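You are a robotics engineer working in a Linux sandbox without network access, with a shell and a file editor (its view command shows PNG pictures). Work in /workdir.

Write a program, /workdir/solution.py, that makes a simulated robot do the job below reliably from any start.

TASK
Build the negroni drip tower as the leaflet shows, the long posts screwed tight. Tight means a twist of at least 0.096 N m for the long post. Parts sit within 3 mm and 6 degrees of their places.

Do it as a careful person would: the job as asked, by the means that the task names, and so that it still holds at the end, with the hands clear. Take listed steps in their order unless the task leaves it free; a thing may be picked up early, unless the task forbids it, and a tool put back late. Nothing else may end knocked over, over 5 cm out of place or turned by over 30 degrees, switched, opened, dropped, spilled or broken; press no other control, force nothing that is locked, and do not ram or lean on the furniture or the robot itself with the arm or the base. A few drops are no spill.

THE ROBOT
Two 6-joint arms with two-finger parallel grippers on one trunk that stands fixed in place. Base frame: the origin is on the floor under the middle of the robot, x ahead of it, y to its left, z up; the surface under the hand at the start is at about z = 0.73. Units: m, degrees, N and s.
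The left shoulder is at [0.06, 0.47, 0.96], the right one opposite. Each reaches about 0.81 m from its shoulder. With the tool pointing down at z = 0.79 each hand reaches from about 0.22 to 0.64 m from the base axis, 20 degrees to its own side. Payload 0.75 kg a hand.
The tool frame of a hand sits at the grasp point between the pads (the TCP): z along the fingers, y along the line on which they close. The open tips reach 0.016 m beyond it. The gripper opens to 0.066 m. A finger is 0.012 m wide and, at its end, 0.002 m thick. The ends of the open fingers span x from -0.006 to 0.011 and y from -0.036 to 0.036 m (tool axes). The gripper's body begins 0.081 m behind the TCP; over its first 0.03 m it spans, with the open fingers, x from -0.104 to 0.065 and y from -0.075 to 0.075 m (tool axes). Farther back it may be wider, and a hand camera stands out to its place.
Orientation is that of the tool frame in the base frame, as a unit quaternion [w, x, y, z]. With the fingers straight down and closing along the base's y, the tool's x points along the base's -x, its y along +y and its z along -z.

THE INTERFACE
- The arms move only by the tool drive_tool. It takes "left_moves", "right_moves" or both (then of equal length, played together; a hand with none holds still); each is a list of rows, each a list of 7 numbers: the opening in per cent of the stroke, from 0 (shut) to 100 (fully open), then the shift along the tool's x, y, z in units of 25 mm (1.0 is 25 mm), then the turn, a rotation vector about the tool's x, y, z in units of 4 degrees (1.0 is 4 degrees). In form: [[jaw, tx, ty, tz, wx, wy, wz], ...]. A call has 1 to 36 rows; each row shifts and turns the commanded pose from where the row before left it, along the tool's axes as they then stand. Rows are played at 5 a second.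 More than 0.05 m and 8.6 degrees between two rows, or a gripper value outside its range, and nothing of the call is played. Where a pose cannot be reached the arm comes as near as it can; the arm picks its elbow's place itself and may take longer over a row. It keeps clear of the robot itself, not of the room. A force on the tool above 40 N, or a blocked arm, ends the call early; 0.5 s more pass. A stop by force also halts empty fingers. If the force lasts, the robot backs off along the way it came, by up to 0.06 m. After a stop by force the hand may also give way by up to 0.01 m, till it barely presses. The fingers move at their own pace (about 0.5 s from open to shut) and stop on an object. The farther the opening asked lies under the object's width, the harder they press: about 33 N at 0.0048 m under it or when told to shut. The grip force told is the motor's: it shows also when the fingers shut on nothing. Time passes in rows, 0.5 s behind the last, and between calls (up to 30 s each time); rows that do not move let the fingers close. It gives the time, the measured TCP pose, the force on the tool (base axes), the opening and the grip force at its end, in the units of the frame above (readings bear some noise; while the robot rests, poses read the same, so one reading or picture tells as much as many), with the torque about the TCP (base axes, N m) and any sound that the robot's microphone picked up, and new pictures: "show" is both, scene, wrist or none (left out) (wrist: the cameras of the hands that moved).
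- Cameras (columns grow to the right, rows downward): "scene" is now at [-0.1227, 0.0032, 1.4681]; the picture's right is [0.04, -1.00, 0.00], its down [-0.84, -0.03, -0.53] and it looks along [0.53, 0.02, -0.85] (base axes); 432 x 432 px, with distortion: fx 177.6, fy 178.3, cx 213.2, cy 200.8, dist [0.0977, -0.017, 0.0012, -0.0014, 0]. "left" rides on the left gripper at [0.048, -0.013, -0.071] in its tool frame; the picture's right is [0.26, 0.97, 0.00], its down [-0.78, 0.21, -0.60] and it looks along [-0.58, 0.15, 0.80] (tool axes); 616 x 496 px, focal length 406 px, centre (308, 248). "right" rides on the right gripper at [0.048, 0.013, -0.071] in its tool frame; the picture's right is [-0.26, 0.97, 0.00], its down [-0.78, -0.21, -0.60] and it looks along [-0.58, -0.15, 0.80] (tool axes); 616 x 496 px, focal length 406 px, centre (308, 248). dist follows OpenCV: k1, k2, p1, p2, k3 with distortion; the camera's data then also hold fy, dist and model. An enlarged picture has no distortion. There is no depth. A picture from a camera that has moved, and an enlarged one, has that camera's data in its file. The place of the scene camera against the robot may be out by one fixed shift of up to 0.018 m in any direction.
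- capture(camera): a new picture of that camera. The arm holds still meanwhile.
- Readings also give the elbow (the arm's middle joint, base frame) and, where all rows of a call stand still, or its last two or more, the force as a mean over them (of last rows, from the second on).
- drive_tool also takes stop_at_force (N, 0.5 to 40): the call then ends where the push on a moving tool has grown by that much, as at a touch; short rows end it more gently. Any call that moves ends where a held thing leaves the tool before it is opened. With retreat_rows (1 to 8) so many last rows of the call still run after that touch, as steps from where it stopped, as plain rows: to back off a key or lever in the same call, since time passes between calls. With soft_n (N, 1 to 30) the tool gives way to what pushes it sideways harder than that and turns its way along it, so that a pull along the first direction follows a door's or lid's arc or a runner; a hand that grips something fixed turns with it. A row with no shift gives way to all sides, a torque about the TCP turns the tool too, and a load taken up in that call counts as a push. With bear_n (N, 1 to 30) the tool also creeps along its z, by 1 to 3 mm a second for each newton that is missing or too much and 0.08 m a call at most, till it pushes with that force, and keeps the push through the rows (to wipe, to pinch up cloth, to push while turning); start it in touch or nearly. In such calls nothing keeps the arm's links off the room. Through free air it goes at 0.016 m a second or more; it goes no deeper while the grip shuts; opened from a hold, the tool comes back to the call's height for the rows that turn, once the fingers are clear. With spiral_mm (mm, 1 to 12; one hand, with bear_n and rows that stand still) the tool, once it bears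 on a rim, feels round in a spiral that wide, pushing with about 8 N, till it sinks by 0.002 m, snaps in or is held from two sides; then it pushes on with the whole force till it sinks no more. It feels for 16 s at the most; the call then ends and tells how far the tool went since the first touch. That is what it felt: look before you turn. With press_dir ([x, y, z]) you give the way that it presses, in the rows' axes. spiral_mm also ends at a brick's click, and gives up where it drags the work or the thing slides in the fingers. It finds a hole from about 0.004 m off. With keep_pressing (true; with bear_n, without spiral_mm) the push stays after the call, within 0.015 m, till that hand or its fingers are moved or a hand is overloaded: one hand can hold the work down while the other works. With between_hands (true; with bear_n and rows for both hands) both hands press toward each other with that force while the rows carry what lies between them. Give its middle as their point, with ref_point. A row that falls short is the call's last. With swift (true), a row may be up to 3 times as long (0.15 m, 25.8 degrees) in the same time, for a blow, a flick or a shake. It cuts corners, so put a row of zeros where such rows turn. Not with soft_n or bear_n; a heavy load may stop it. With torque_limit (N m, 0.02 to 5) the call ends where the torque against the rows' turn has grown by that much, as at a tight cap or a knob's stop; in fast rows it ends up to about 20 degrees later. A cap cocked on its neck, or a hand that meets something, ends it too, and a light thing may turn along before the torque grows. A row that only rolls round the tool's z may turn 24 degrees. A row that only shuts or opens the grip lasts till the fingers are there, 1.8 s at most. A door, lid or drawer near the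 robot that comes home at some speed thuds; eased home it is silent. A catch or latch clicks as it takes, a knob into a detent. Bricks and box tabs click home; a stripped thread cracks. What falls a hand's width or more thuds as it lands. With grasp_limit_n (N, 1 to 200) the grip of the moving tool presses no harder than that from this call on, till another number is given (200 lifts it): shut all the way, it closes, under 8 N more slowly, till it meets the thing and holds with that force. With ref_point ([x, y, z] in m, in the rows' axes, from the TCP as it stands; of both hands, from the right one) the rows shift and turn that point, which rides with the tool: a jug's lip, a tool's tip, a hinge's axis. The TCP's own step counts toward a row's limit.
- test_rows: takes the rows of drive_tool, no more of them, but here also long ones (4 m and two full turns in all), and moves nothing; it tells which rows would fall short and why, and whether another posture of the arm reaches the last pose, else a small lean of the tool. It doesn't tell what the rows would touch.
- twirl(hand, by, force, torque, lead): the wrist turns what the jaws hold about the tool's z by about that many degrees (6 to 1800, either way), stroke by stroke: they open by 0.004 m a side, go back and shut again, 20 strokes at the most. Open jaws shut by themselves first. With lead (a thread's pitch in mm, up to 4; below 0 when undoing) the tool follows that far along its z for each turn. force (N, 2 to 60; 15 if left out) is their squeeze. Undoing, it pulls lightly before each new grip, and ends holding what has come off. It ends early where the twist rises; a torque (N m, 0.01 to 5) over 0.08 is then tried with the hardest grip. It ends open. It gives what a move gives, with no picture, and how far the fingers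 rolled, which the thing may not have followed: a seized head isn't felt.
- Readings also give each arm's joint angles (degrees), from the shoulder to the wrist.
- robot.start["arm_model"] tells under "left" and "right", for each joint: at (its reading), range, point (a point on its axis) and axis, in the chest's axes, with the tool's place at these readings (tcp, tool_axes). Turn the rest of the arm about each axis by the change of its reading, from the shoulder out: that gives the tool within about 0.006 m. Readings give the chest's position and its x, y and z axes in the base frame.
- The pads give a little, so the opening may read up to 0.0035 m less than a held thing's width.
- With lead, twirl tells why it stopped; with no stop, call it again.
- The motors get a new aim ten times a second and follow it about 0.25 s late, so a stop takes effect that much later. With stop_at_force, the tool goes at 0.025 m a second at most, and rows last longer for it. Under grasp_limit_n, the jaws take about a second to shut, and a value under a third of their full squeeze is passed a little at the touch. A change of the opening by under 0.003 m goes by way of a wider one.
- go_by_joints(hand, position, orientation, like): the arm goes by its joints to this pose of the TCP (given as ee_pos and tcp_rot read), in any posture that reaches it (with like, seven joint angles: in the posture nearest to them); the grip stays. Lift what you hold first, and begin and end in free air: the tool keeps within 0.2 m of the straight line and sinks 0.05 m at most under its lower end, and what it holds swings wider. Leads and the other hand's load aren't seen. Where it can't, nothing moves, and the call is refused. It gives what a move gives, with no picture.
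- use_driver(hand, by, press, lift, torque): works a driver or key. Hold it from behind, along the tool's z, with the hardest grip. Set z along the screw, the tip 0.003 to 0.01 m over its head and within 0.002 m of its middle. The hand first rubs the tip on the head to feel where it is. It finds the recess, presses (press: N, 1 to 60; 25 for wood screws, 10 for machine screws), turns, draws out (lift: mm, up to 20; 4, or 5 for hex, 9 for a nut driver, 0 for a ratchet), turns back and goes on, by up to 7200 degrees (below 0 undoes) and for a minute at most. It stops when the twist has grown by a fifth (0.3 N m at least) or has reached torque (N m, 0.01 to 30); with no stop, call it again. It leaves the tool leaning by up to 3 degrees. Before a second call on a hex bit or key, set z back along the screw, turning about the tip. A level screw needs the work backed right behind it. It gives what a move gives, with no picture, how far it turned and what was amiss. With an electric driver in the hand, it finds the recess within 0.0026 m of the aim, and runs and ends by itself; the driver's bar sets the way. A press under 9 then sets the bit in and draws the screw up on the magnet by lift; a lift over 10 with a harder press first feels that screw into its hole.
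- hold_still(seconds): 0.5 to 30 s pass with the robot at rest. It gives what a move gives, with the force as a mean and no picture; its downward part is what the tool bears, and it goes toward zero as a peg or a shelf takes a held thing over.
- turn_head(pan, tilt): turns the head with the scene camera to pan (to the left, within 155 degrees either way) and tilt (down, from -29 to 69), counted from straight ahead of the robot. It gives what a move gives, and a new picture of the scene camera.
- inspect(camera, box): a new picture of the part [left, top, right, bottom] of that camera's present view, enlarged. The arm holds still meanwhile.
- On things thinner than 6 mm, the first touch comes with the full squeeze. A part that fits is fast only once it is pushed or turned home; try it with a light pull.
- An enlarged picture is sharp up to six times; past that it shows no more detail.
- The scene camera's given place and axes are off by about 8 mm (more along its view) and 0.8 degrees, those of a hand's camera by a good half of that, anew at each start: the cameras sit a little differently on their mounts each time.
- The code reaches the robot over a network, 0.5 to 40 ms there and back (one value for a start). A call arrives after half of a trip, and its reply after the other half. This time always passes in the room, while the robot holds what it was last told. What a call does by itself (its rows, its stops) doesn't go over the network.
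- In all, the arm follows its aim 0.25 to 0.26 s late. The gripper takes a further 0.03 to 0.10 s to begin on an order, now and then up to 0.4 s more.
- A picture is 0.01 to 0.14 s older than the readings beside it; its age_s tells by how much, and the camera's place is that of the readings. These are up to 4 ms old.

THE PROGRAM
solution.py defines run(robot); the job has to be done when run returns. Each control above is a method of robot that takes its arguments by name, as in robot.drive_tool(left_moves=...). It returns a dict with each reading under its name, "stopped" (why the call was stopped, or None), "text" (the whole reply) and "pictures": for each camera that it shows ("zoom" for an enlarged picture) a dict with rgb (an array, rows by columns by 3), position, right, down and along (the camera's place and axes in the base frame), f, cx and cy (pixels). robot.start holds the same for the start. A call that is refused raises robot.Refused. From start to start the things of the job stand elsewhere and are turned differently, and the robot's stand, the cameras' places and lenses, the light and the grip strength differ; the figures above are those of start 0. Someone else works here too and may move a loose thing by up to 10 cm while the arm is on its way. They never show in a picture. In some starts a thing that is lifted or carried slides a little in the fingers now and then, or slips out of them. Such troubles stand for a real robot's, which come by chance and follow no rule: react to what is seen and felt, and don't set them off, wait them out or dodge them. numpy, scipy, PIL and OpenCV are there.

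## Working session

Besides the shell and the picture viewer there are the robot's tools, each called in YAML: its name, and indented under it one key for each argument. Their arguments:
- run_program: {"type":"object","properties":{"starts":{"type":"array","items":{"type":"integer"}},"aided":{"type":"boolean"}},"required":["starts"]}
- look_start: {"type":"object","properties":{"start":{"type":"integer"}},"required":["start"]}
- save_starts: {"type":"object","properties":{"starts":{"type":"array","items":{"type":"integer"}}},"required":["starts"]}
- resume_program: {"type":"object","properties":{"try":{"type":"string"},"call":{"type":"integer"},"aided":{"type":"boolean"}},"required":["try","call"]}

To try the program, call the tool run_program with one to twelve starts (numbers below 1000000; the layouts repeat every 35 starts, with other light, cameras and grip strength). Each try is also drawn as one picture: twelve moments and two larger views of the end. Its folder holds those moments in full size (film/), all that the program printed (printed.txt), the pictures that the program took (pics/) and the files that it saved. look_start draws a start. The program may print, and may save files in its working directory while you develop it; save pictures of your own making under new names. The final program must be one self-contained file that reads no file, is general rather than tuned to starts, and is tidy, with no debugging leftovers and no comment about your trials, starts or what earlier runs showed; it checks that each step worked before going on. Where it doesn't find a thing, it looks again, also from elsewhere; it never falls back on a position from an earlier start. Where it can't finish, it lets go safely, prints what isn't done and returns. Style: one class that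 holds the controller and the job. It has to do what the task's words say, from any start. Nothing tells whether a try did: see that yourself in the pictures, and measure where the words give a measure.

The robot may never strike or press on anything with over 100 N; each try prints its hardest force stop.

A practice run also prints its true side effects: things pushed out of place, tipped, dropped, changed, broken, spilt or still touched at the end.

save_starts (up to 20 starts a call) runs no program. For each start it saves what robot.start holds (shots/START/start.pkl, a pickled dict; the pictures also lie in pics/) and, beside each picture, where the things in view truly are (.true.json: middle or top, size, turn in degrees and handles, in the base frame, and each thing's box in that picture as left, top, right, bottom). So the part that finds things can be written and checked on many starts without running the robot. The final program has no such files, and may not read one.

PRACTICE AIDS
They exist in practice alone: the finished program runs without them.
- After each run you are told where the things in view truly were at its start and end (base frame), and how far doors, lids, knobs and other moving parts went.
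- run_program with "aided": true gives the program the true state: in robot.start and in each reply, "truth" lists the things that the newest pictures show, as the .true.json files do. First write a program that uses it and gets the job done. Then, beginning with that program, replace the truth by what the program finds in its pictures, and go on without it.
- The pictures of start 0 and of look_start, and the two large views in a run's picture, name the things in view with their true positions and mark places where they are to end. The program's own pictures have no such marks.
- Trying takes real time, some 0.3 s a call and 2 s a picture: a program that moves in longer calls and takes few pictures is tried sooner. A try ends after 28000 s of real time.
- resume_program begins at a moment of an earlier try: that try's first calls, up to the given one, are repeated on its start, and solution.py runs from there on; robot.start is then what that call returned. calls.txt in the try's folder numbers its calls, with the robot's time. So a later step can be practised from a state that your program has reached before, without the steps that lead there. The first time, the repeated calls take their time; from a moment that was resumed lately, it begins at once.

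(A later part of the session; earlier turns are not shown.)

View /tmp/b.png

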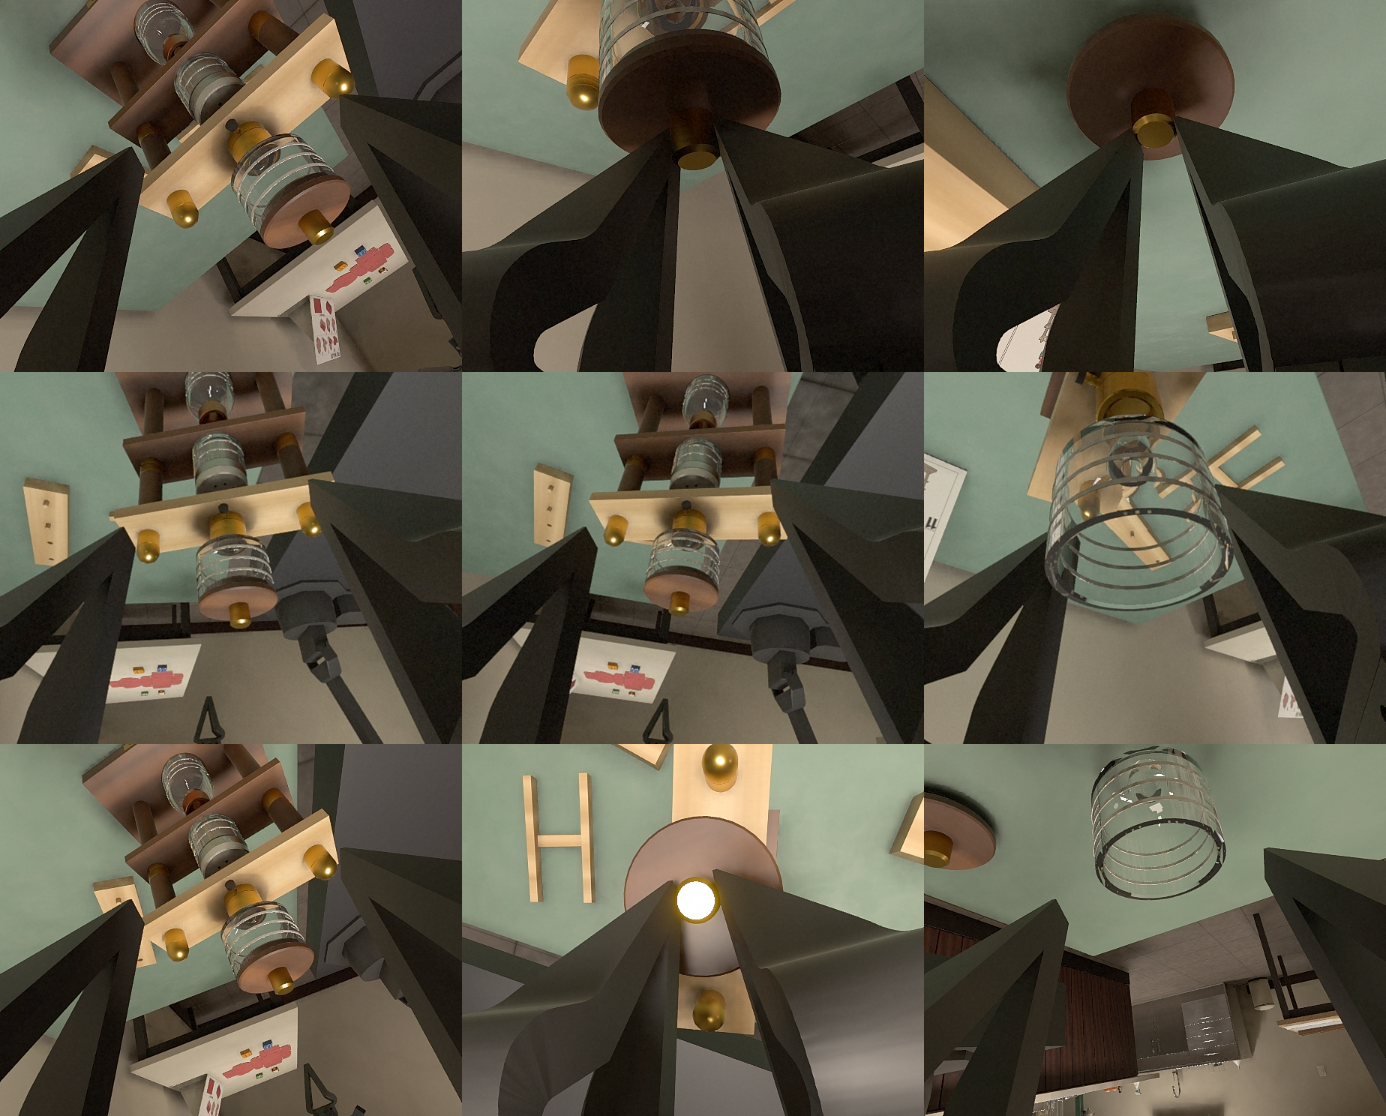

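run_program:
  starts: [140,141,142,143,144,145,146,147,148,149,150,151]

```text
start 140: the program ran to its end; ended at 1855 s after 760 calls; force stops 0; side effects: none; picture: runs/051_start140/film.png
truly, at the start (base frame, m): tower base middle [0.473, 0.101, 0.743], turned -85.0 degrees; short post middle [0.631, 0.309, 0.801], turned -54.0 degrees; finial middle [0.343, 0.152, 0.743], turned 14.0 degrees; short post middle [0.666, 0.26, 0.801], turned -54.0 degrees; finial middle [0.61, -0.011, 0.743], turned -127.0 degrees; dark shelf middle [0.347, 0.347, 0.749], turned -74.0 degrees; pale shelf middle [0.443, 0.374, 0.749], turned -74.0 degrees; flask middle [0.365, -0.161, 0.763], turned -113.0 degrees; copper funnel middle [0.337, 0.087, 0.746], turned 45.0 degrees; infusion chamber middle [0.458, -0.154, 0.758], turned -106.0 degrees; peel basket middle [0.343, -0.08, 0.748], turned 8.0 degrees; drip spreader middle [0.593, 0.09, 0.738], turned -141.0 degrees; drip valve middle [0.317, -0.379, 0.751], turned 86.0 degrees; reservoir middle [0.61, 0.1, 0.775], turned -166.0 degrees; reservoir lid middle [0.469, -0.413, 0.743], turned 72.0 degrees; long post middle [0.561, 0.407, 0.815], turned 126.0 degrees
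truly, at the end (base frame, m): tower base middle [0.305, 0.067, 0.743], turned -83.0 degrees; short post middle [0.313, 0.001, 0.927], turned -113.0 degrees; finial middle [0.298, 0.133, 0.977], turned 7.0 degrees; short post middle [0.298, 0.133, 0.927], turned -70.0 degrees; finial middle [0.313, 0.001, 0.977], turned -104.0 degrees; dark shelf middle [0.306, 0.066, 0.873], turned -83.0 degrees; pale shelf middle [0.306, 0.067, 0.959], turned -83.0 degrees; flask middle [0.306, 0.066, 0.783], turned 106.0 degrees; copper funnel middle [0.305, 0.067, 0.816], turned 50.0 degrees; infusion chamber middle [0.305, 0.066, 0.886], turned -83.0 degrees; peel basket middle [0.306, 0.066, 0.905], turned -91.0 degrees; drip spreader middle [0.306, 0.066, 0.925], turned -179.0 degrees; drip valve middle [0.3, 0.066, 0.967], turned -84.0 degrees; reservoir middle [0.306, 0.066, 1.004], turned -85.0 degrees; reservoir lid middle [0.306, 0.066, 1.04], turned 34.0 degrees; long post middle [0.313, 0.001, 0.819], turned 75.0 degrees
The tower is built.

start 141: the program ran to its end; ended at 1779 s after 741 calls; force stops 0; side effects: none; picture: runs/051_start141/film.png
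truly, at the start (base frame, m): tower base middle [0.469, 0.071, 0.743], turned -89.0 degrees; short post middle [0.641, 0.263, 0.801], turned -84.0 degrees; finial middle [0.31, 0.062, 0.743], turned -50.0 degrees; short post middle [0.648, 0.204, 0.801], turned -84.0 degrees; finial middle [0.474, -0.09, 0.743], turned -33.0 degrees; dark shelf middle [0.348, 0.29, 0.749], turned -50.0 degrees; pale shelf middle [0.425, 0.353, 0.749], turned -50.0 degrees; flask middle [0.38, -0.108, 0.763], turned 161.0 degrees; copper funnel middle [0.425, -0.424, 0.746], turned -11.0 degrees; infusion chamber middle [0.609, 0.105, 0.758], turned 32.0 degrees; peel basket middle [0.327, -0.021, 0.748], turned -109.0 degrees; drip spreader middle [0.304, -0.176, 0.737], turned -89.0 degrees; drip valve middle [0.293, -0.093, 0.751], turned 163.0 degrees; reservoir middle [0.627, -0.163, 0.757], turned 102.0 degrees; reservoir lid middle [0.337, -0.286, 0.743], turned 135.0 degrees; long post middle [0.628, 0.382, 0.815], turned 96.0 degrees
truly, at the end (base frame, m): tower base middle [0.312, 0.049, 0.743], turned -90.0 degrees; short post middle [0.312, -0.017, 0.927], turned -134.0 degrees; finial middle [0.312, 0.115, 0.977], turned -49.0 degrees; short post middle [0.312, 0.115, 0.927], turned -134.0 degrees; finial middle [0.312, -0.017, 0.977], turned -16.0 degrees; dark shelf middle [0.313, 0.049, 0.873], turned -90.0 degrees; pale shelf middle [0.312, 0.05, 0.959], turned -90.0 degrees; flask middle [0.312, 0.05, 0.783], turned 67.0 degrees; copper funnel middle [0.312, 0.05, 0.816], turned -40.0 degrees; infusion chamber middle [0.312, 0.049, 0.886], turned -12.0 degrees; peel basket middle [0.312, 0.048, 0.905], turned -108.0 degrees; drip spreader middle [0.312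, 0.049, 0.925], turned -153.0 degrees; drip valve middle [0.307, 0.05, 0.967], turned -89.0 degrees; reservoir middle [0.312, 0.05, 1.004], turned 171.0 degrees; reservoir lid middle [0.311, 0.049, 1.04], turned 60.0 degrees; long post middle [0.312, -0.017, 0.819], turned 56.0 degrees
The tower is built.

start 142: the program ran to its end; ended at 1619 s after 737 calls; force stops 0; side effects: none; picture: runs/051_start142/film.png
truly, at the start (base frame, m): tower base middle [0.46, -0.105, 0.743], turned -82.0 degrees; short post middle [0.561, 0.181, 0.801], turned -80.0 degrees; finial middle [0.337, -0.203, 0.743], turned -166.0 degrees; short post middle [0.571, 0.122, 0.801], turned -80.0 degrees; dark shelf middle [0.349, 0.181, 0.749], turned -97.0 degrees; pale shelf middle [0.449, 0.169, 0.749], turned -97.0 degrees; flask middle [0.602, -0.173, 0.763], turned -132.0 degrees; copper funnel middle [0.337, -0.248, 0.746], turned -176.0 degrees; infusion chamber middle [0.438, -0.278, 0.758], turned -9.0 degrees; peel basket middle [0.332, 0.019, 0.748], turned 139.0 degrees; drip spreader middle [0.444, -0.388, 0.737], turned 156.0 degrees; drip valve middle [0.536, -0.58, 0.751], turned 5.0 degrees; reservoir middle [0.442, -0.368, 0.775], turned 46.0 degrees; reservoir lid middle [0.334, -0.342, 0.743], turned 120.0 degrees; long post middle [0.541, 0.299, 0.815], turned 100.0 degrees; long post middle [0.551, 0.24, 0.815], turned 100.0 degrees
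truly, at the end (base frame, m): tower base middle [0.308, -0.043, 0.743], turned -82.0 degrees; short post middle [0.318, -0.108, 0.927], turned -112.0 degrees; finial middle [0.299, 0.022, 0.977], turned 111.0 degrees; short post middle [0.299, 0.022, 0.927], turned -98.0 degrees; finial middle [0.318, -0.108, 0.977], turned -97.0 degrees; dark shelf middle [0.308, -0.043, 0.873], turned -82.0 degrees; pale shelf middle [0.308, -0.044, 0.959], turned -82.0 degrees; flask middle [0.308, -0.042, 0.783], turned -140.0 degrees; copper funnel middle [0.308, -0.042, 0.816], turned -171.0 degrees; infusion chamber middle [0.309, -0.044, 0.886], turned 0.0 degrees; drip spreader middle [0.309, -0.043, 0.925], turned -167.0 degrees; drip valve middle [0.303, -0.045, 0.967], turned -81.0 degrees; reservoir middle [0.308, -0.044, 1.004], turned 114.0 degrees; reservoir lid middle [0.308, -0.044, 1.04], turned -128.0 degrees; long post middle [0.317, -0.108, 0.819], turned 56.0 degrees; long post middle [0.299, 0.022, 0.819], turned 62.0 degrees
The tower is built.

start 143: the program ran to its end; ended at 1540 s after 686 calls; force stops 0; side effects: none; picture: runs/051_start143/film.png
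truly, at the start (base frame, m): tower base middle [0.518, 0.064, 0.743], turned 31.0 degrees; short post middle [0.577, 0.304, 0.801], turned -116.0 degrees; finial middle [0.351, 0.059, 0.743], turned 15.0 degrees; short post middle [0.551, 0.25, 0.801], turned -116.0 degrees; finial middle [0.4, -0.126, 0.743], turned -2.0 degrees; dark shelf middle [0.293, 0.313, 0.749], turned -82.0 degrees; pale shelf middle [0.392, 0.327, 0.749], turned -82.0 degrees; flask middle [0.334, -0.105, 0.763], turned -155.0 degrees; copper funnel middle [0.616, -0.235, 0.746], turned 17.0 degrees; infusion chamber middle [0.473, -0.206, 0.758], turned 28.0 degrees; peel basket middle [0.331, 0.128, 0.748], turned 100.0 degrees; drip spreader middle [0.411, -0.416, 0.737], turned -173.0 degrees; drip valve middle [0.558, -0.436, 0.751], turned -175.0 degrees; reservoir middle [0.515, -0.108, 0.773], turned 68.0 degrees; reservoir lid middle [0.348, -0.226, 0.743], turned 96.0 degrees; long post middle [0.63, 0.412, 0.815], turned 64.0 degrees
truly, at the end (base frame, m): tower base middle [0.351, 0.036, 0.743], turned 32.0 degrees; short post middle [0.295, 0.001, 0.927], turned -133.0 degrees; finial middle [0.295, 0.001, 0.977], turned 57.0 degrees; short post middle [0.407, 0.071, 0.927], turned -102.0 degrees; dark shelf middle [0.351, 0.036, 0.873], turned 32.0 degrees; pale shelf middle [0.351, 0.036, 0.959], turned -148.0 degrees; flask middle [0.352, 0.036, 0.783], turned 177.0 degrees; infusion chamber middle [0.352, 0.036, 0.886], turned 77.0 degrees; peel basket middle [0.352, 0.037, 0.905], turned 75.0 degrees; drip spreader middle [0.352, 0.037, 0.925], turned 129.0 degrees; drip valve middle [0.353, 0.031, 0.967], turned 34.0 degrees; reservoir middle [0.35, 0.036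, 1.004], turned 71.0 degrees; reservoir lid middle [0.351, 0.036, 1.04], turned -7.0 degrees; long post middle [0.295, 0.001, 0.819], turned -47.0 degrees; shelf rest middle [0.342, 0.32, 0.737], turned -82.0 degrees; valve block middle [0.43, -0.33, 0.744], turned -90.0 degrees
The tower is built.

start 144: the program ran to its end; ended at 1544 s after 655 calls; force stops 0; side effects: none; picture: runs/051_start144/film.png
truly, at the start (base frame, m): tower base middle [0.42, -0.1, 0.743], turned -90.0 degrees; short post middle [0.487, 0.147, 0.801], turned -87.0 degrees; finial middle [0.572, -0.087, 0.743], turned 91.0 degrees; short post middle [0.491, 0.087, 0.801], turned -87.0 degrees; finial middle [0.386, -0.285, 0.743], turned -138.0 degrees; dark shelf middle [0.293, 0.17, 0.749], turned -99.0 degrees; pale shelf middle [0.392, 0.155, 0.749], turned -99.0 degrees; flask middle [0.404, -0.394, 0.763], turned -101.0 degrees; copper funnel middle [0.513, -0.007, 0.746], turned 84.0 degrees; infusion chamber middle [0.281, -0.041, 0.758], turned 121.0 degrees; peel basket middle [0.283, -0.244, 0.748], turned -4.0 degrees; drip spreader middle [0.552, -0.589, 0.737], turned -75.0 degrees; drip valve middle [0.331, -0.428, 0.751], turned 87.0 degrees; reservoir middle [0.525, -0.186, 0.76], turned -95.0 degrees; reservoir lid middle [0.356, -0.617, 0.743], turned 85.0 degrees; long post middle [0.481, 0.267, 0.815], turned 93.0 degrees
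truly, at the end (base frame, m): tower base middle [0.279, -0.036, 0.743], turned -91.0 degrees; short post middle [0.279, -0.102, 0.927], turned -121.0 degrees; finial middle [0.279, -0.102, 0.977], turned 135.0 degrees; short post middle [0.28, 0.03, 0.927], turned -106.0 degrees; finial middle [0.28, 0.03, 0.977], turned -33.0 degrees; dark shelf middle [0.28, -0.036, 0.873], turned -91.0 degrees; pale shelf middle [0.279, -0.035, 0.959], turned -91.0 degrees; flask middle [0.279, -0.035, 0.783], turned -71.0 degrees; copper funnel middle [0.279, -0.034, 0.816], turned 40.0 degrees; infusion chamber middle [0.279, -0.037, 0.886], turned 127.0 degrees; drip spreader middle [0.28, -0.035, 0.925], turned -1.0 degrees; drip valve middle [0.274, -0.036, 0.967], turned -89.0 degrees; reservoir middle [0.279, -0.035, 1.004], turned -65.0 degrees; reservoir lid middle [0.279, -0.036, 1.04], turned -127.0 degrees; long post middle [0.278, -0.102, 0.819], turned 30.0 degrees; long post middle [0.28, 0.03, 0.819], turned 58.0 degrees
The tower is built.

start 145: the program ran to its end; ended at 1666 s after 717 calls; force stops 0; side effects: none; picture: runs/051_start145/film.png
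truly, at the start (base frame, m): tower base middle [0.475, 0.049, 0.743], turned -89.0 degrees; short post middle [0.668, 0.222, 0.801], turned -85.0 degrees; short post middle [0.673, 0.162, 0.801], turned -85.0 degrees; finial middle [0.334, 0.133, 0.743], turned -145.0 degrees; dark shelf middle [0.407, 0.344, 0.749], turned -84.0 degrees; pale shelf middle [0.506, 0.355, 0.749], turned -84.0 degrees; flask middle [0.339, -0.041, 0.763], turned -59.0 degrees; copper funnel middle [0.527, -0.089, 0.746], turned 136.0 degrees; infusion chamber middle [0.295, -0.344, 0.758], turned 83.0 degrees; peel basket middle [0.298, -0.133, 0.748], turned -106.0 degrees; drip spreader middle [0.6, -0.405, 0.737], turned 174.0 degrees; drip valve middle [0.423, -0.255, 0.751], turned 74.0 degrees; reservoir middle [0.415, -0.137, 0.76], turned 88.0 degrees; reservoir lid middle [0.444, -0.419, 0.743], turned 163.0 degrees; long post middle [0.658, 0.341, 0.815], turned 95.0 degrees; long post middle [0.663, 0.281, 0.815], turned 95.0 degrees
truly, at the end (base frame, m): tower base middle [0.307, 0.014, 0.743], turned -87.0 degrees; short post middle [0.31, -0.052, 0.927], turned -146.0 degrees; finial middle [0.31, -0.052, 0.977], turned -60.0 degrees; short post middle [0.304, 0.08, 0.927], turned -88.0 degrees; finial middle [0.304, 0.08, 0.977], turned -141.0 degrees; dark shelf middle [0.307, 0.014, 0.873], turned -87.0 degrees; pale shelf middle [0.307, 0.014, 0.959], turned -87.0 degrees; flask middle [0.306, 0.014, 0.783], turned -26.0 degrees; copper funnel middle [0.306, 0.014, 0.816], turned 47.0 degrees; infusion chamber middle [0.307, 0.014, 0.886], turned 117.0 degrees; drip spreader middle [0.308, 0.015, 0.925], turned -125.0 degrees; drip valve middle [0.302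, 0.014, 0.967], turned -86.0 degrees; reservoir middle [0.307, 0.015, 1.004], turned 121.0 degrees; reservoir lid middle [0.307, 0.015, 1.04], turned -91.0 degrees; long post middle [0.31, -0.052, 0.819], turned 4.0 degrees; long post middle [0.304, 0.08, 0.819], turned 55.0 degrees
The tower is built.

start 146: the program ran to its end; ended at 1642 s after 706 calls; force stops 0; side effects: none; picture: runs/051_start146/film.png
truly, at the start (base frame, m): tower base middle [0.532, 0.113, 0.743], turned -89.0 degrees; short post middle [0.685, 0.244, 0.801], turned -86.0 degrees; short post middle [0.689, 0.184, 0.801], turned -86.0 degrees; finial middle [0.376, 0.092, 0.743], turned -63.0 degrees; dark shelf middle [0.417, 0.368, 0.749], turned -58.0 degrees; pale shelf middle [0.502, 0.421, 0.749], turned -58.0 degrees; flask middle [0.639, 0.111, 0.763], turned 88.0 degrees; copper funnel middle [0.482, -0.198, 0.746], turned 155.0 degrees; infusion chamber middle [0.453, -0.102, 0.758], turned 130.0 degrees; peel basket middle [0.403, -0.365, 0.748], turned -24.0 degrees; drip spreader middle [0.397, -0.183, 0.737], turned -56.0 degrees; drip valve middle [0.538, -0.4, 0.751], turned -16.0 degrees; reservoir middle [0.639, 0.006, 0.76], turned -3.0 degrees; reservoir lid middle [0.368, -0.001, 0.743], turned 138.0 degrees; long post middle [0.676, 0.363, 0.815], turned 94.0 degrees; long post middle [0.681, 0.304, 0.815], turned 94.0 degrees
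truly, at the end (base frame, m): tower base middle [0.346, 0.021, 0.743], turned -90.0 degrees; short post middle [0.345, -0.045, 0.927], turned -135.0 degrees; finial middle [0.346, 0.087, 0.977], turned -147.0 degrees; short post middle [0.346, 0.087, 0.927], turned -149.0 degrees; finial middle [0.345, -0.045, 0.977], turned -144.0 degrees; dark shelf middle [0.346, 0.022, 0.873], turned -90.0 degrees; pale shelf middle [0.346, 0.021, 0.959], turned -91.0 degrees; flask middle [0.346, 0.022, 0.783], turned 117.0 degrees; copper funnel middle [0.346, 0.022, 0.816], turned 170.0 degrees; infusion chamber middle [0.346, 0.022, 0.886], turned -170.0 degrees; peel basket middle [0.346, 0.023, 0.905], turned -39.0 degrees; drip spreader middle [0.346, 0.023, 0.925], turned -56.0 degrees; drip valve middle [0.341, 0.022, 0.967], turned -91.0 degrees; reservoir middle [0.346, 0.021, 1.004], turned -78.0 degrees; reservoir lid middle [0.346, 0.021, 1.04], turned 62.0 degrees; long post middle [0.345, -0.045, 0.819], turned 57.0 degrees
The tower is built.

start 147: the program ran to its end; ended at 1686 s after 728 calls; force stops 0; side effects: none; picture: runs/051_start147/film.png
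truly, at the start (base frame, m): tower base middle [0.546, 0.128, 0.743], turned 178.0 degrees; short post middle [0.625, 0.343, 0.801], turned -76.0 degrees; finial middle [0.527, -0.006, 0.743], turned -127.0 degrees; short post middle [0.64, 0.285, 0.801], turned -76.0 degrees; finial middle [0.341, -0.09, 0.743], turned 165.0 degrees; dark shelf middle [0.406, 0.352, 0.749], turned -85.0 degrees; pale shelf middle [0.506, 0.361, 0.749], turned -85.0 degrees; flask middle [0.307, -0.291, 0.763], turned 3.0 degrees; copper funnel middle [0.375, 0.087, 0.746], turned -45.0 degrees; infusion chamber middle [0.447, -0.181, 0.758], turned 78.0 degrees; peel basket middle [0.399, -0.392, 0.748], turned 101.0 degrees; drip spreader middle [0.333, -0.192, 0.737], turned -93.0 degrees; drip valve middle [0.301, 0.116, 0.751], turned -144.0 degrees; reservoir middle [0.555, -0.389, 0.756], turned 167.0 degrees; reservoir lid middle [0.455, -0.002, 0.743], turned 124.0 degrees; long post middle [0.596, 0.459, 0.815], turned 104.0 degrees
truly, at the end (base frame, m): tower base middle [0.337, 0.044, 0.743], turned 179.0 degrees; short post middle [0.403, 0.043, 0.927], turned -89.0 degrees; finial middle [0.403, 0.043, 0.977], turned -96.0 degrees; short post middle [0.271, 0.045, 0.927], turned -105.0 degrees; finial middle [0.27, 0.044, 0.977], turned -150.0 degrees; dark shelf middle [0.337, 0.044, 0.873], turned -1.0 degrees; pale shelf middle [0.337, 0.044, 0.959], turned 0.0 degrees; flask middle [0.337, 0.043, 0.783], turned 64.0 degrees; copper funnel middle [0.337, 0.043, 0.816], turned -61.0 degrees; infusion chamber middle [0.336, 0.043, 0.886], turned 93.0 degrees; peel basket middle [0.337, 0.043, 0.905], turned 88.0 degrees; drip spreader middle [0.337, 0.043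, 0.925], turned -154.0 degrees; drip valve middle [0.337, 0.049, 0.967], turned 179.0 degrees; reservoir middle [0.336, 0.043, 1.004], turned -1.0 degrees; reservoir lid middle [0.336, 0.043, 1.04], turned 109.0 degrees; long post middle [0.403, 0.044, 0.819], turned 106.0 degrees
The tower is built.

start 148: the program ran to its end; ended at 1708 s after 738 calls; force stops 0; side effects: none; picture: runs/051_start148/film.png
truly, at the start (base frame, m): tower base middle [0.362, 0.069, 0.743], turned 117.0 degrees; short post middle [0.681, 0.269, 0.801], turned -77.0 degrees; finial middle [0.298, -0.127, 0.743], turned -177.0 degrees; short post middle [0.694, 0.211, 0.801], turned -77.0 degrees; finial middle [0.562, 0.154, 0.743], turned 177.0 degrees; dark shelf middle [0.459, 0.334, 0.749], turned -102.0 degrees; pale shelf middle [0.556, 0.313, 0.749], turned -102.0 degrees; flask middle [0.417, -0.109, 0.763], turned 166.0 degrees; copper funnel middle [0.618, -0.36, 0.746], turned -87.0 degrees; infusion chamber middle [0.417, -0.204, 0.758], turned 142.0 degrees; peel basket middle [0.649, 0.062, 0.748], turned 130.0 degrees; drip spreader middle [0.333, -0.239, 0.737], turned -67.0 degrees; drip valve middle [0.623, -0.236, 0.751], turned -61.0 degrees; reservoir middle [0.263, -0.28, 0.757], turned -40.0 degrees; reservoir lid middle [0.303, -0.378, 0.743], turned 101.0 degrees; long post middle [0.655, 0.386, 0.815], turned 103.0 degrees
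truly, at the end (base frame, m): tower base middle [0.341, 0.034, 0.743], turned 118.0 degrees; short post middle [0.371, -0.024, 0.927], turned -121.0 degrees; finial middle [0.31, 0.092, 0.977], turned 92.0 degrees; short post middle [0.31, 0.093, 0.927], turned -138.0 degrees; finial middle [0.371, -0.024, 0.977], turned 160.0 degrees; dark shelf middle [0.341, 0.035, 0.873], turned -62.0 degrees; pale shelf middle [0.341, 0.034, 0.959], turned -62.0 degrees; flask middle [0.341, 0.034, 0.783], turned 74.0 degrees; copper funnel middle [0.341, 0.035, 0.816], turned -106.0 degrees; infusion chamber middle [0.341, 0.035, 0.886], turned 171.0 degrees; peel basket middle [0.342, 0.034, 0.905], turned 28.0 degrees; drip spreader middle [0.342, 0.035, 0.925], turned 6.0 degrees; drip valve middle [0.345, 0.037, 0.967], turned 118.0 degrees; reservoir middle [0.341, 0.034, 1.004], turned 145.0 degrees; reservoir lid middle [0.34, 0.034, 1.04], turned -126.0 degrees; long post middle [0.371, -0.024, 0.819], turned 39.0 degrees
The tower is built.

start 149: the program ran to its end; ended at 1811 s after 756 calls; force stops 0; side effects: none; picture: runs/051_start149/film.png
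truly, at the start (base frame, m): tower base middle [0.383, 0.005, 0.743], turned -83.0 degrees; short post middle [0.588, 0.213, 0.801], turned -72.0 degrees; finial middle [0.268, -0.067, 0.743], turned -25.0 degrees; short post middle [0.606, 0.156, 0.801], turned -72.0 degrees; finial middle [0.229, -0.071, 0.743], turned 24.0 degrees; dark shelf middle [0.348, 0.228, 0.749], turned -89.0 degrees; pale shelf middle [0.448, 0.23, 0.749], turned -89.0 degrees; flask middle [0.375, -0.169, 0.763], turned 85.0 degrees; copper funnel middle [0.537, -0.065, 0.746], turned 37.0 degrees; infusion chamber middle [0.386, -0.276, 0.758], turned -26.0 degrees; peel basket middle [0.279, -0.184, 0.748], turned -7.0 degrees; drip spreader middle [0.341, -0.498, 0.737], turned 58.0 degrees; drip valve middle [0.34, -0.405, 0.746], turned 124.0 degrees; reservoir middle [0.576, -0.375, 0.755], turned 154.0 degrees; reservoir lid middle [0.24, -0.429, 0.743], turned -31.0 degrees; long post middle [0.551, 0.327, 0.815], turned 108.0 degrees
truly, at the end (base frame, m): tower base middle [0.352, 0.021, 0.743], turned -82.0 degrees; short post middle [0.362, -0.044, 0.927], turned -112.0 degrees; finial middle [0.362, -0.045, 0.977], turned 135.0 degrees; short post middle [0.343, 0.086, 0.927], turned -97.0 degrees; finial middle [0.343, 0.087, 0.977], turned -75.0 degrees; dark shelf middle [0.352, 0.02, 0.873], turned -82.0 degrees; pale shelf middle [0.353, 0.021, 0.959], turned -82.0 degrees; flask middle [0.353, 0.021, 0.783], turned 98.0 degrees; copper funnel middle [0.353, 0.02, 0.816], turned 0.0 degrees; infusion chamber middle [0.352, 0.02, 0.886], turned 71.0 degrees; drip spreader middle [0.353, 0.021, 0.925], turned 9.0 degrees; drip valve middle [0.347, 0.021,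 0.967], turned -83.0 degrees; reservoir middle [0.352, 0.021, 1.004], turned -66.0 degrees; reservoir lid middle [0.353, 0.021, 1.04], turned -173.0 degrees; long post middle [0.362, -0.044, 0.819], turned 61.0 degrees; long post middle [0.343, 0.086, 0.819], turned 76.0 degrees
The tower is built.

start 150: the program ran to its end; ended at 1538 s after 657 calls; force stops 0; side effects: none; picture: runs/051_start150/film.png
truly, at the start (base frame, m): tower base middle [0.484, -0.021, 0.743], turned -87.0 degrees; short post middle [0.628, 0.235, 0.801], turned -73.0 degrees; finial middle [0.38, -0.037, 0.743], turned 105.0 degrees; short post middle [0.645, 0.178, 0.801], turned -73.0 degrees; finial middle [0.287, -0.034, 0.743], turned 27.0 degrees; dark shelf middle [0.379, 0.242, 0.749], turned -60.0 degrees; pale shelf middle [0.466, 0.292, 0.749], turned -60.0 degrees; flask middle [0.36, -0.136, 0.763], turned 61.0 degrees; copper funnel middle [0.592, -0.023, 0.746], turned -146.0 degrees; infusion chamber middle [0.563, -0.285, 0.765], turned -88.0 degrees; peel basket middle [0.413, -0.478, 0.748], turned -116.0 degrees; drip spreader middle [0.432, -0.221, 0.737], turned -162.0 degrees; drip valve middle [0.285, -0.28, 0.751], turned -118.0 degrees; reservoir middle [0.459, -0.266, 0.76], turned -104.0 degrees; reservoir lid middle [0.302, -0.361, 0.743], turned -63.0 degrees; long post middle [0.593, 0.35, 0.815], turned 107.0 degrees
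truly, at the end (base frame, m): tower base middle [0.391, 0.018, 0.743], turned -86.0 degrees; short post middle [0.396, -0.048, 0.927], turned -101.0 degrees; finial middle [0.396, -0.049, 0.977], turned 79.0 degrees; short post middle [0.387, 0.084, 0.927], turned -86.0 degrees; finial middle [0.387, 0.084, 0.977], turned 1.0 degrees; dark shelf middle [0.392, 0.018, 0.873], turned -87.0 degrees; pale shelf middle [0.392, 0.018, 0.959], turned -86.0 degrees; flask middle [0.392, 0.018, 0.783], turned -70.0 degrees; copper funnel middle [0.392, 0.018, 0.816], turned 176.0 degrees; infusion chamber middle [0.392, 0.018, 0.886], turned -38.0 degrees; peel basket middle [0.391, 0.017, 0.905], turned 40.0 degrees; drip spreader middle [0.391, 0.017, 0.925], turned -67.0 degrees; drip valve middle [0.387, 0.018, 0.967], turned -87.0 degrees; reservoir middle [0.392, 0.018, 1.004], turned 50.0 degrees; reservoir lid middle [0.391, 0.017, 1.04], turned 76.0 degrees; long post middle [0.395, -0.048, 0.819], turned 69.0 degrees
The tower is built.

start 151: the program ran to its end; ended at 1595 s after 703 calls; force stops 0; side effects: none; picture: runs/051_start151/film.png
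truly, at the start (base frame, m): tower base middle [0.527, 0.058, 0.743], turned 56.0 degrees; short post middle [0.618, 0.294, 0.801], turned -79.0 degrees; finial middle [0.379, -0.244, 0.743], turned 35.0 degrees; short post middle [0.63, 0.235, 0.801], turned -79.0 degrees; finial middle [0.436, -0.127, 0.743], turned -96.0 degrees; dark shelf middle [0.404, 0.358, 0.749], turned -98.0 degrees; pale shelf middle [0.503, 0.344, 0.749], turned -98.0 degrees; flask middle [0.318, 0.087, 0.763], turned -51.0 degrees; copper funnel middle [0.312, 0.01, 0.746], turned -31.0 degrees; infusion chamber middle [0.303, -0.36, 0.758], turned -89.0 degrees; peel basket middle [0.365, -0.125, 0.748], turned 107.0 degrees; drip spreader middle [0.346, -0.006, 0.737], turned -3.0 degrees; drip valve middle [0.338, -0.425, 0.751], turned -167.0 degrees; reservoir middle [0.558, -0.389, 0.773], turned -163.0 degrees; reservoir lid middle [0.294, -0.278, 0.743], turned -148.0 degrees; long post middle [0.595, 0.412, 0.815], turned 101.0 degrees
truly, at the end (base frame, m): tower base middle [0.342, 0.033, 0.743], turned 55.0 degrees; short post middle [0.304, -0.021, 0.927], turned -146.0 degrees; finial middle [0.379, 0.087, 0.977], turned -59.0 degrees; short post middle [0.38, 0.087, 0.927], turned -110.0 degrees; finial middle [0.304, -0.02, 0.977], turned -71.0 degrees; dark shelf middle [0.341, 0.033, 0.873], turned -125.0 degrees; pale shelf middle [0.342, 0.033, 0.959], turned -125.0 degrees; flask middle [0.341, 0.033, 0.783], turned -103.0 degrees; copper funnel middle [0.342, 0.033, 0.816], turned -57.0 degrees; infusion chamber middle [0.341, 0.032, 0.886], turned -155.0 degrees; drip spreader middle [0.34, 0.033, 0.925], turned -42.0 degrees; drip valve middle [0.346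, 0.031, 0.967], turned 55.0 degrees; reservoir middle [0.342, 0.034, 1.004], turned -153.0 degrees; reservoir lid middle [0.342, 0.034, 1.04], turned 114.0 degrees; long post middle [0.304, -0.021, 0.819], turned 75.0 degrees; long post middle [0.379, 0.087, 0.819], turned 70.0 degrees
The tower is built.
```

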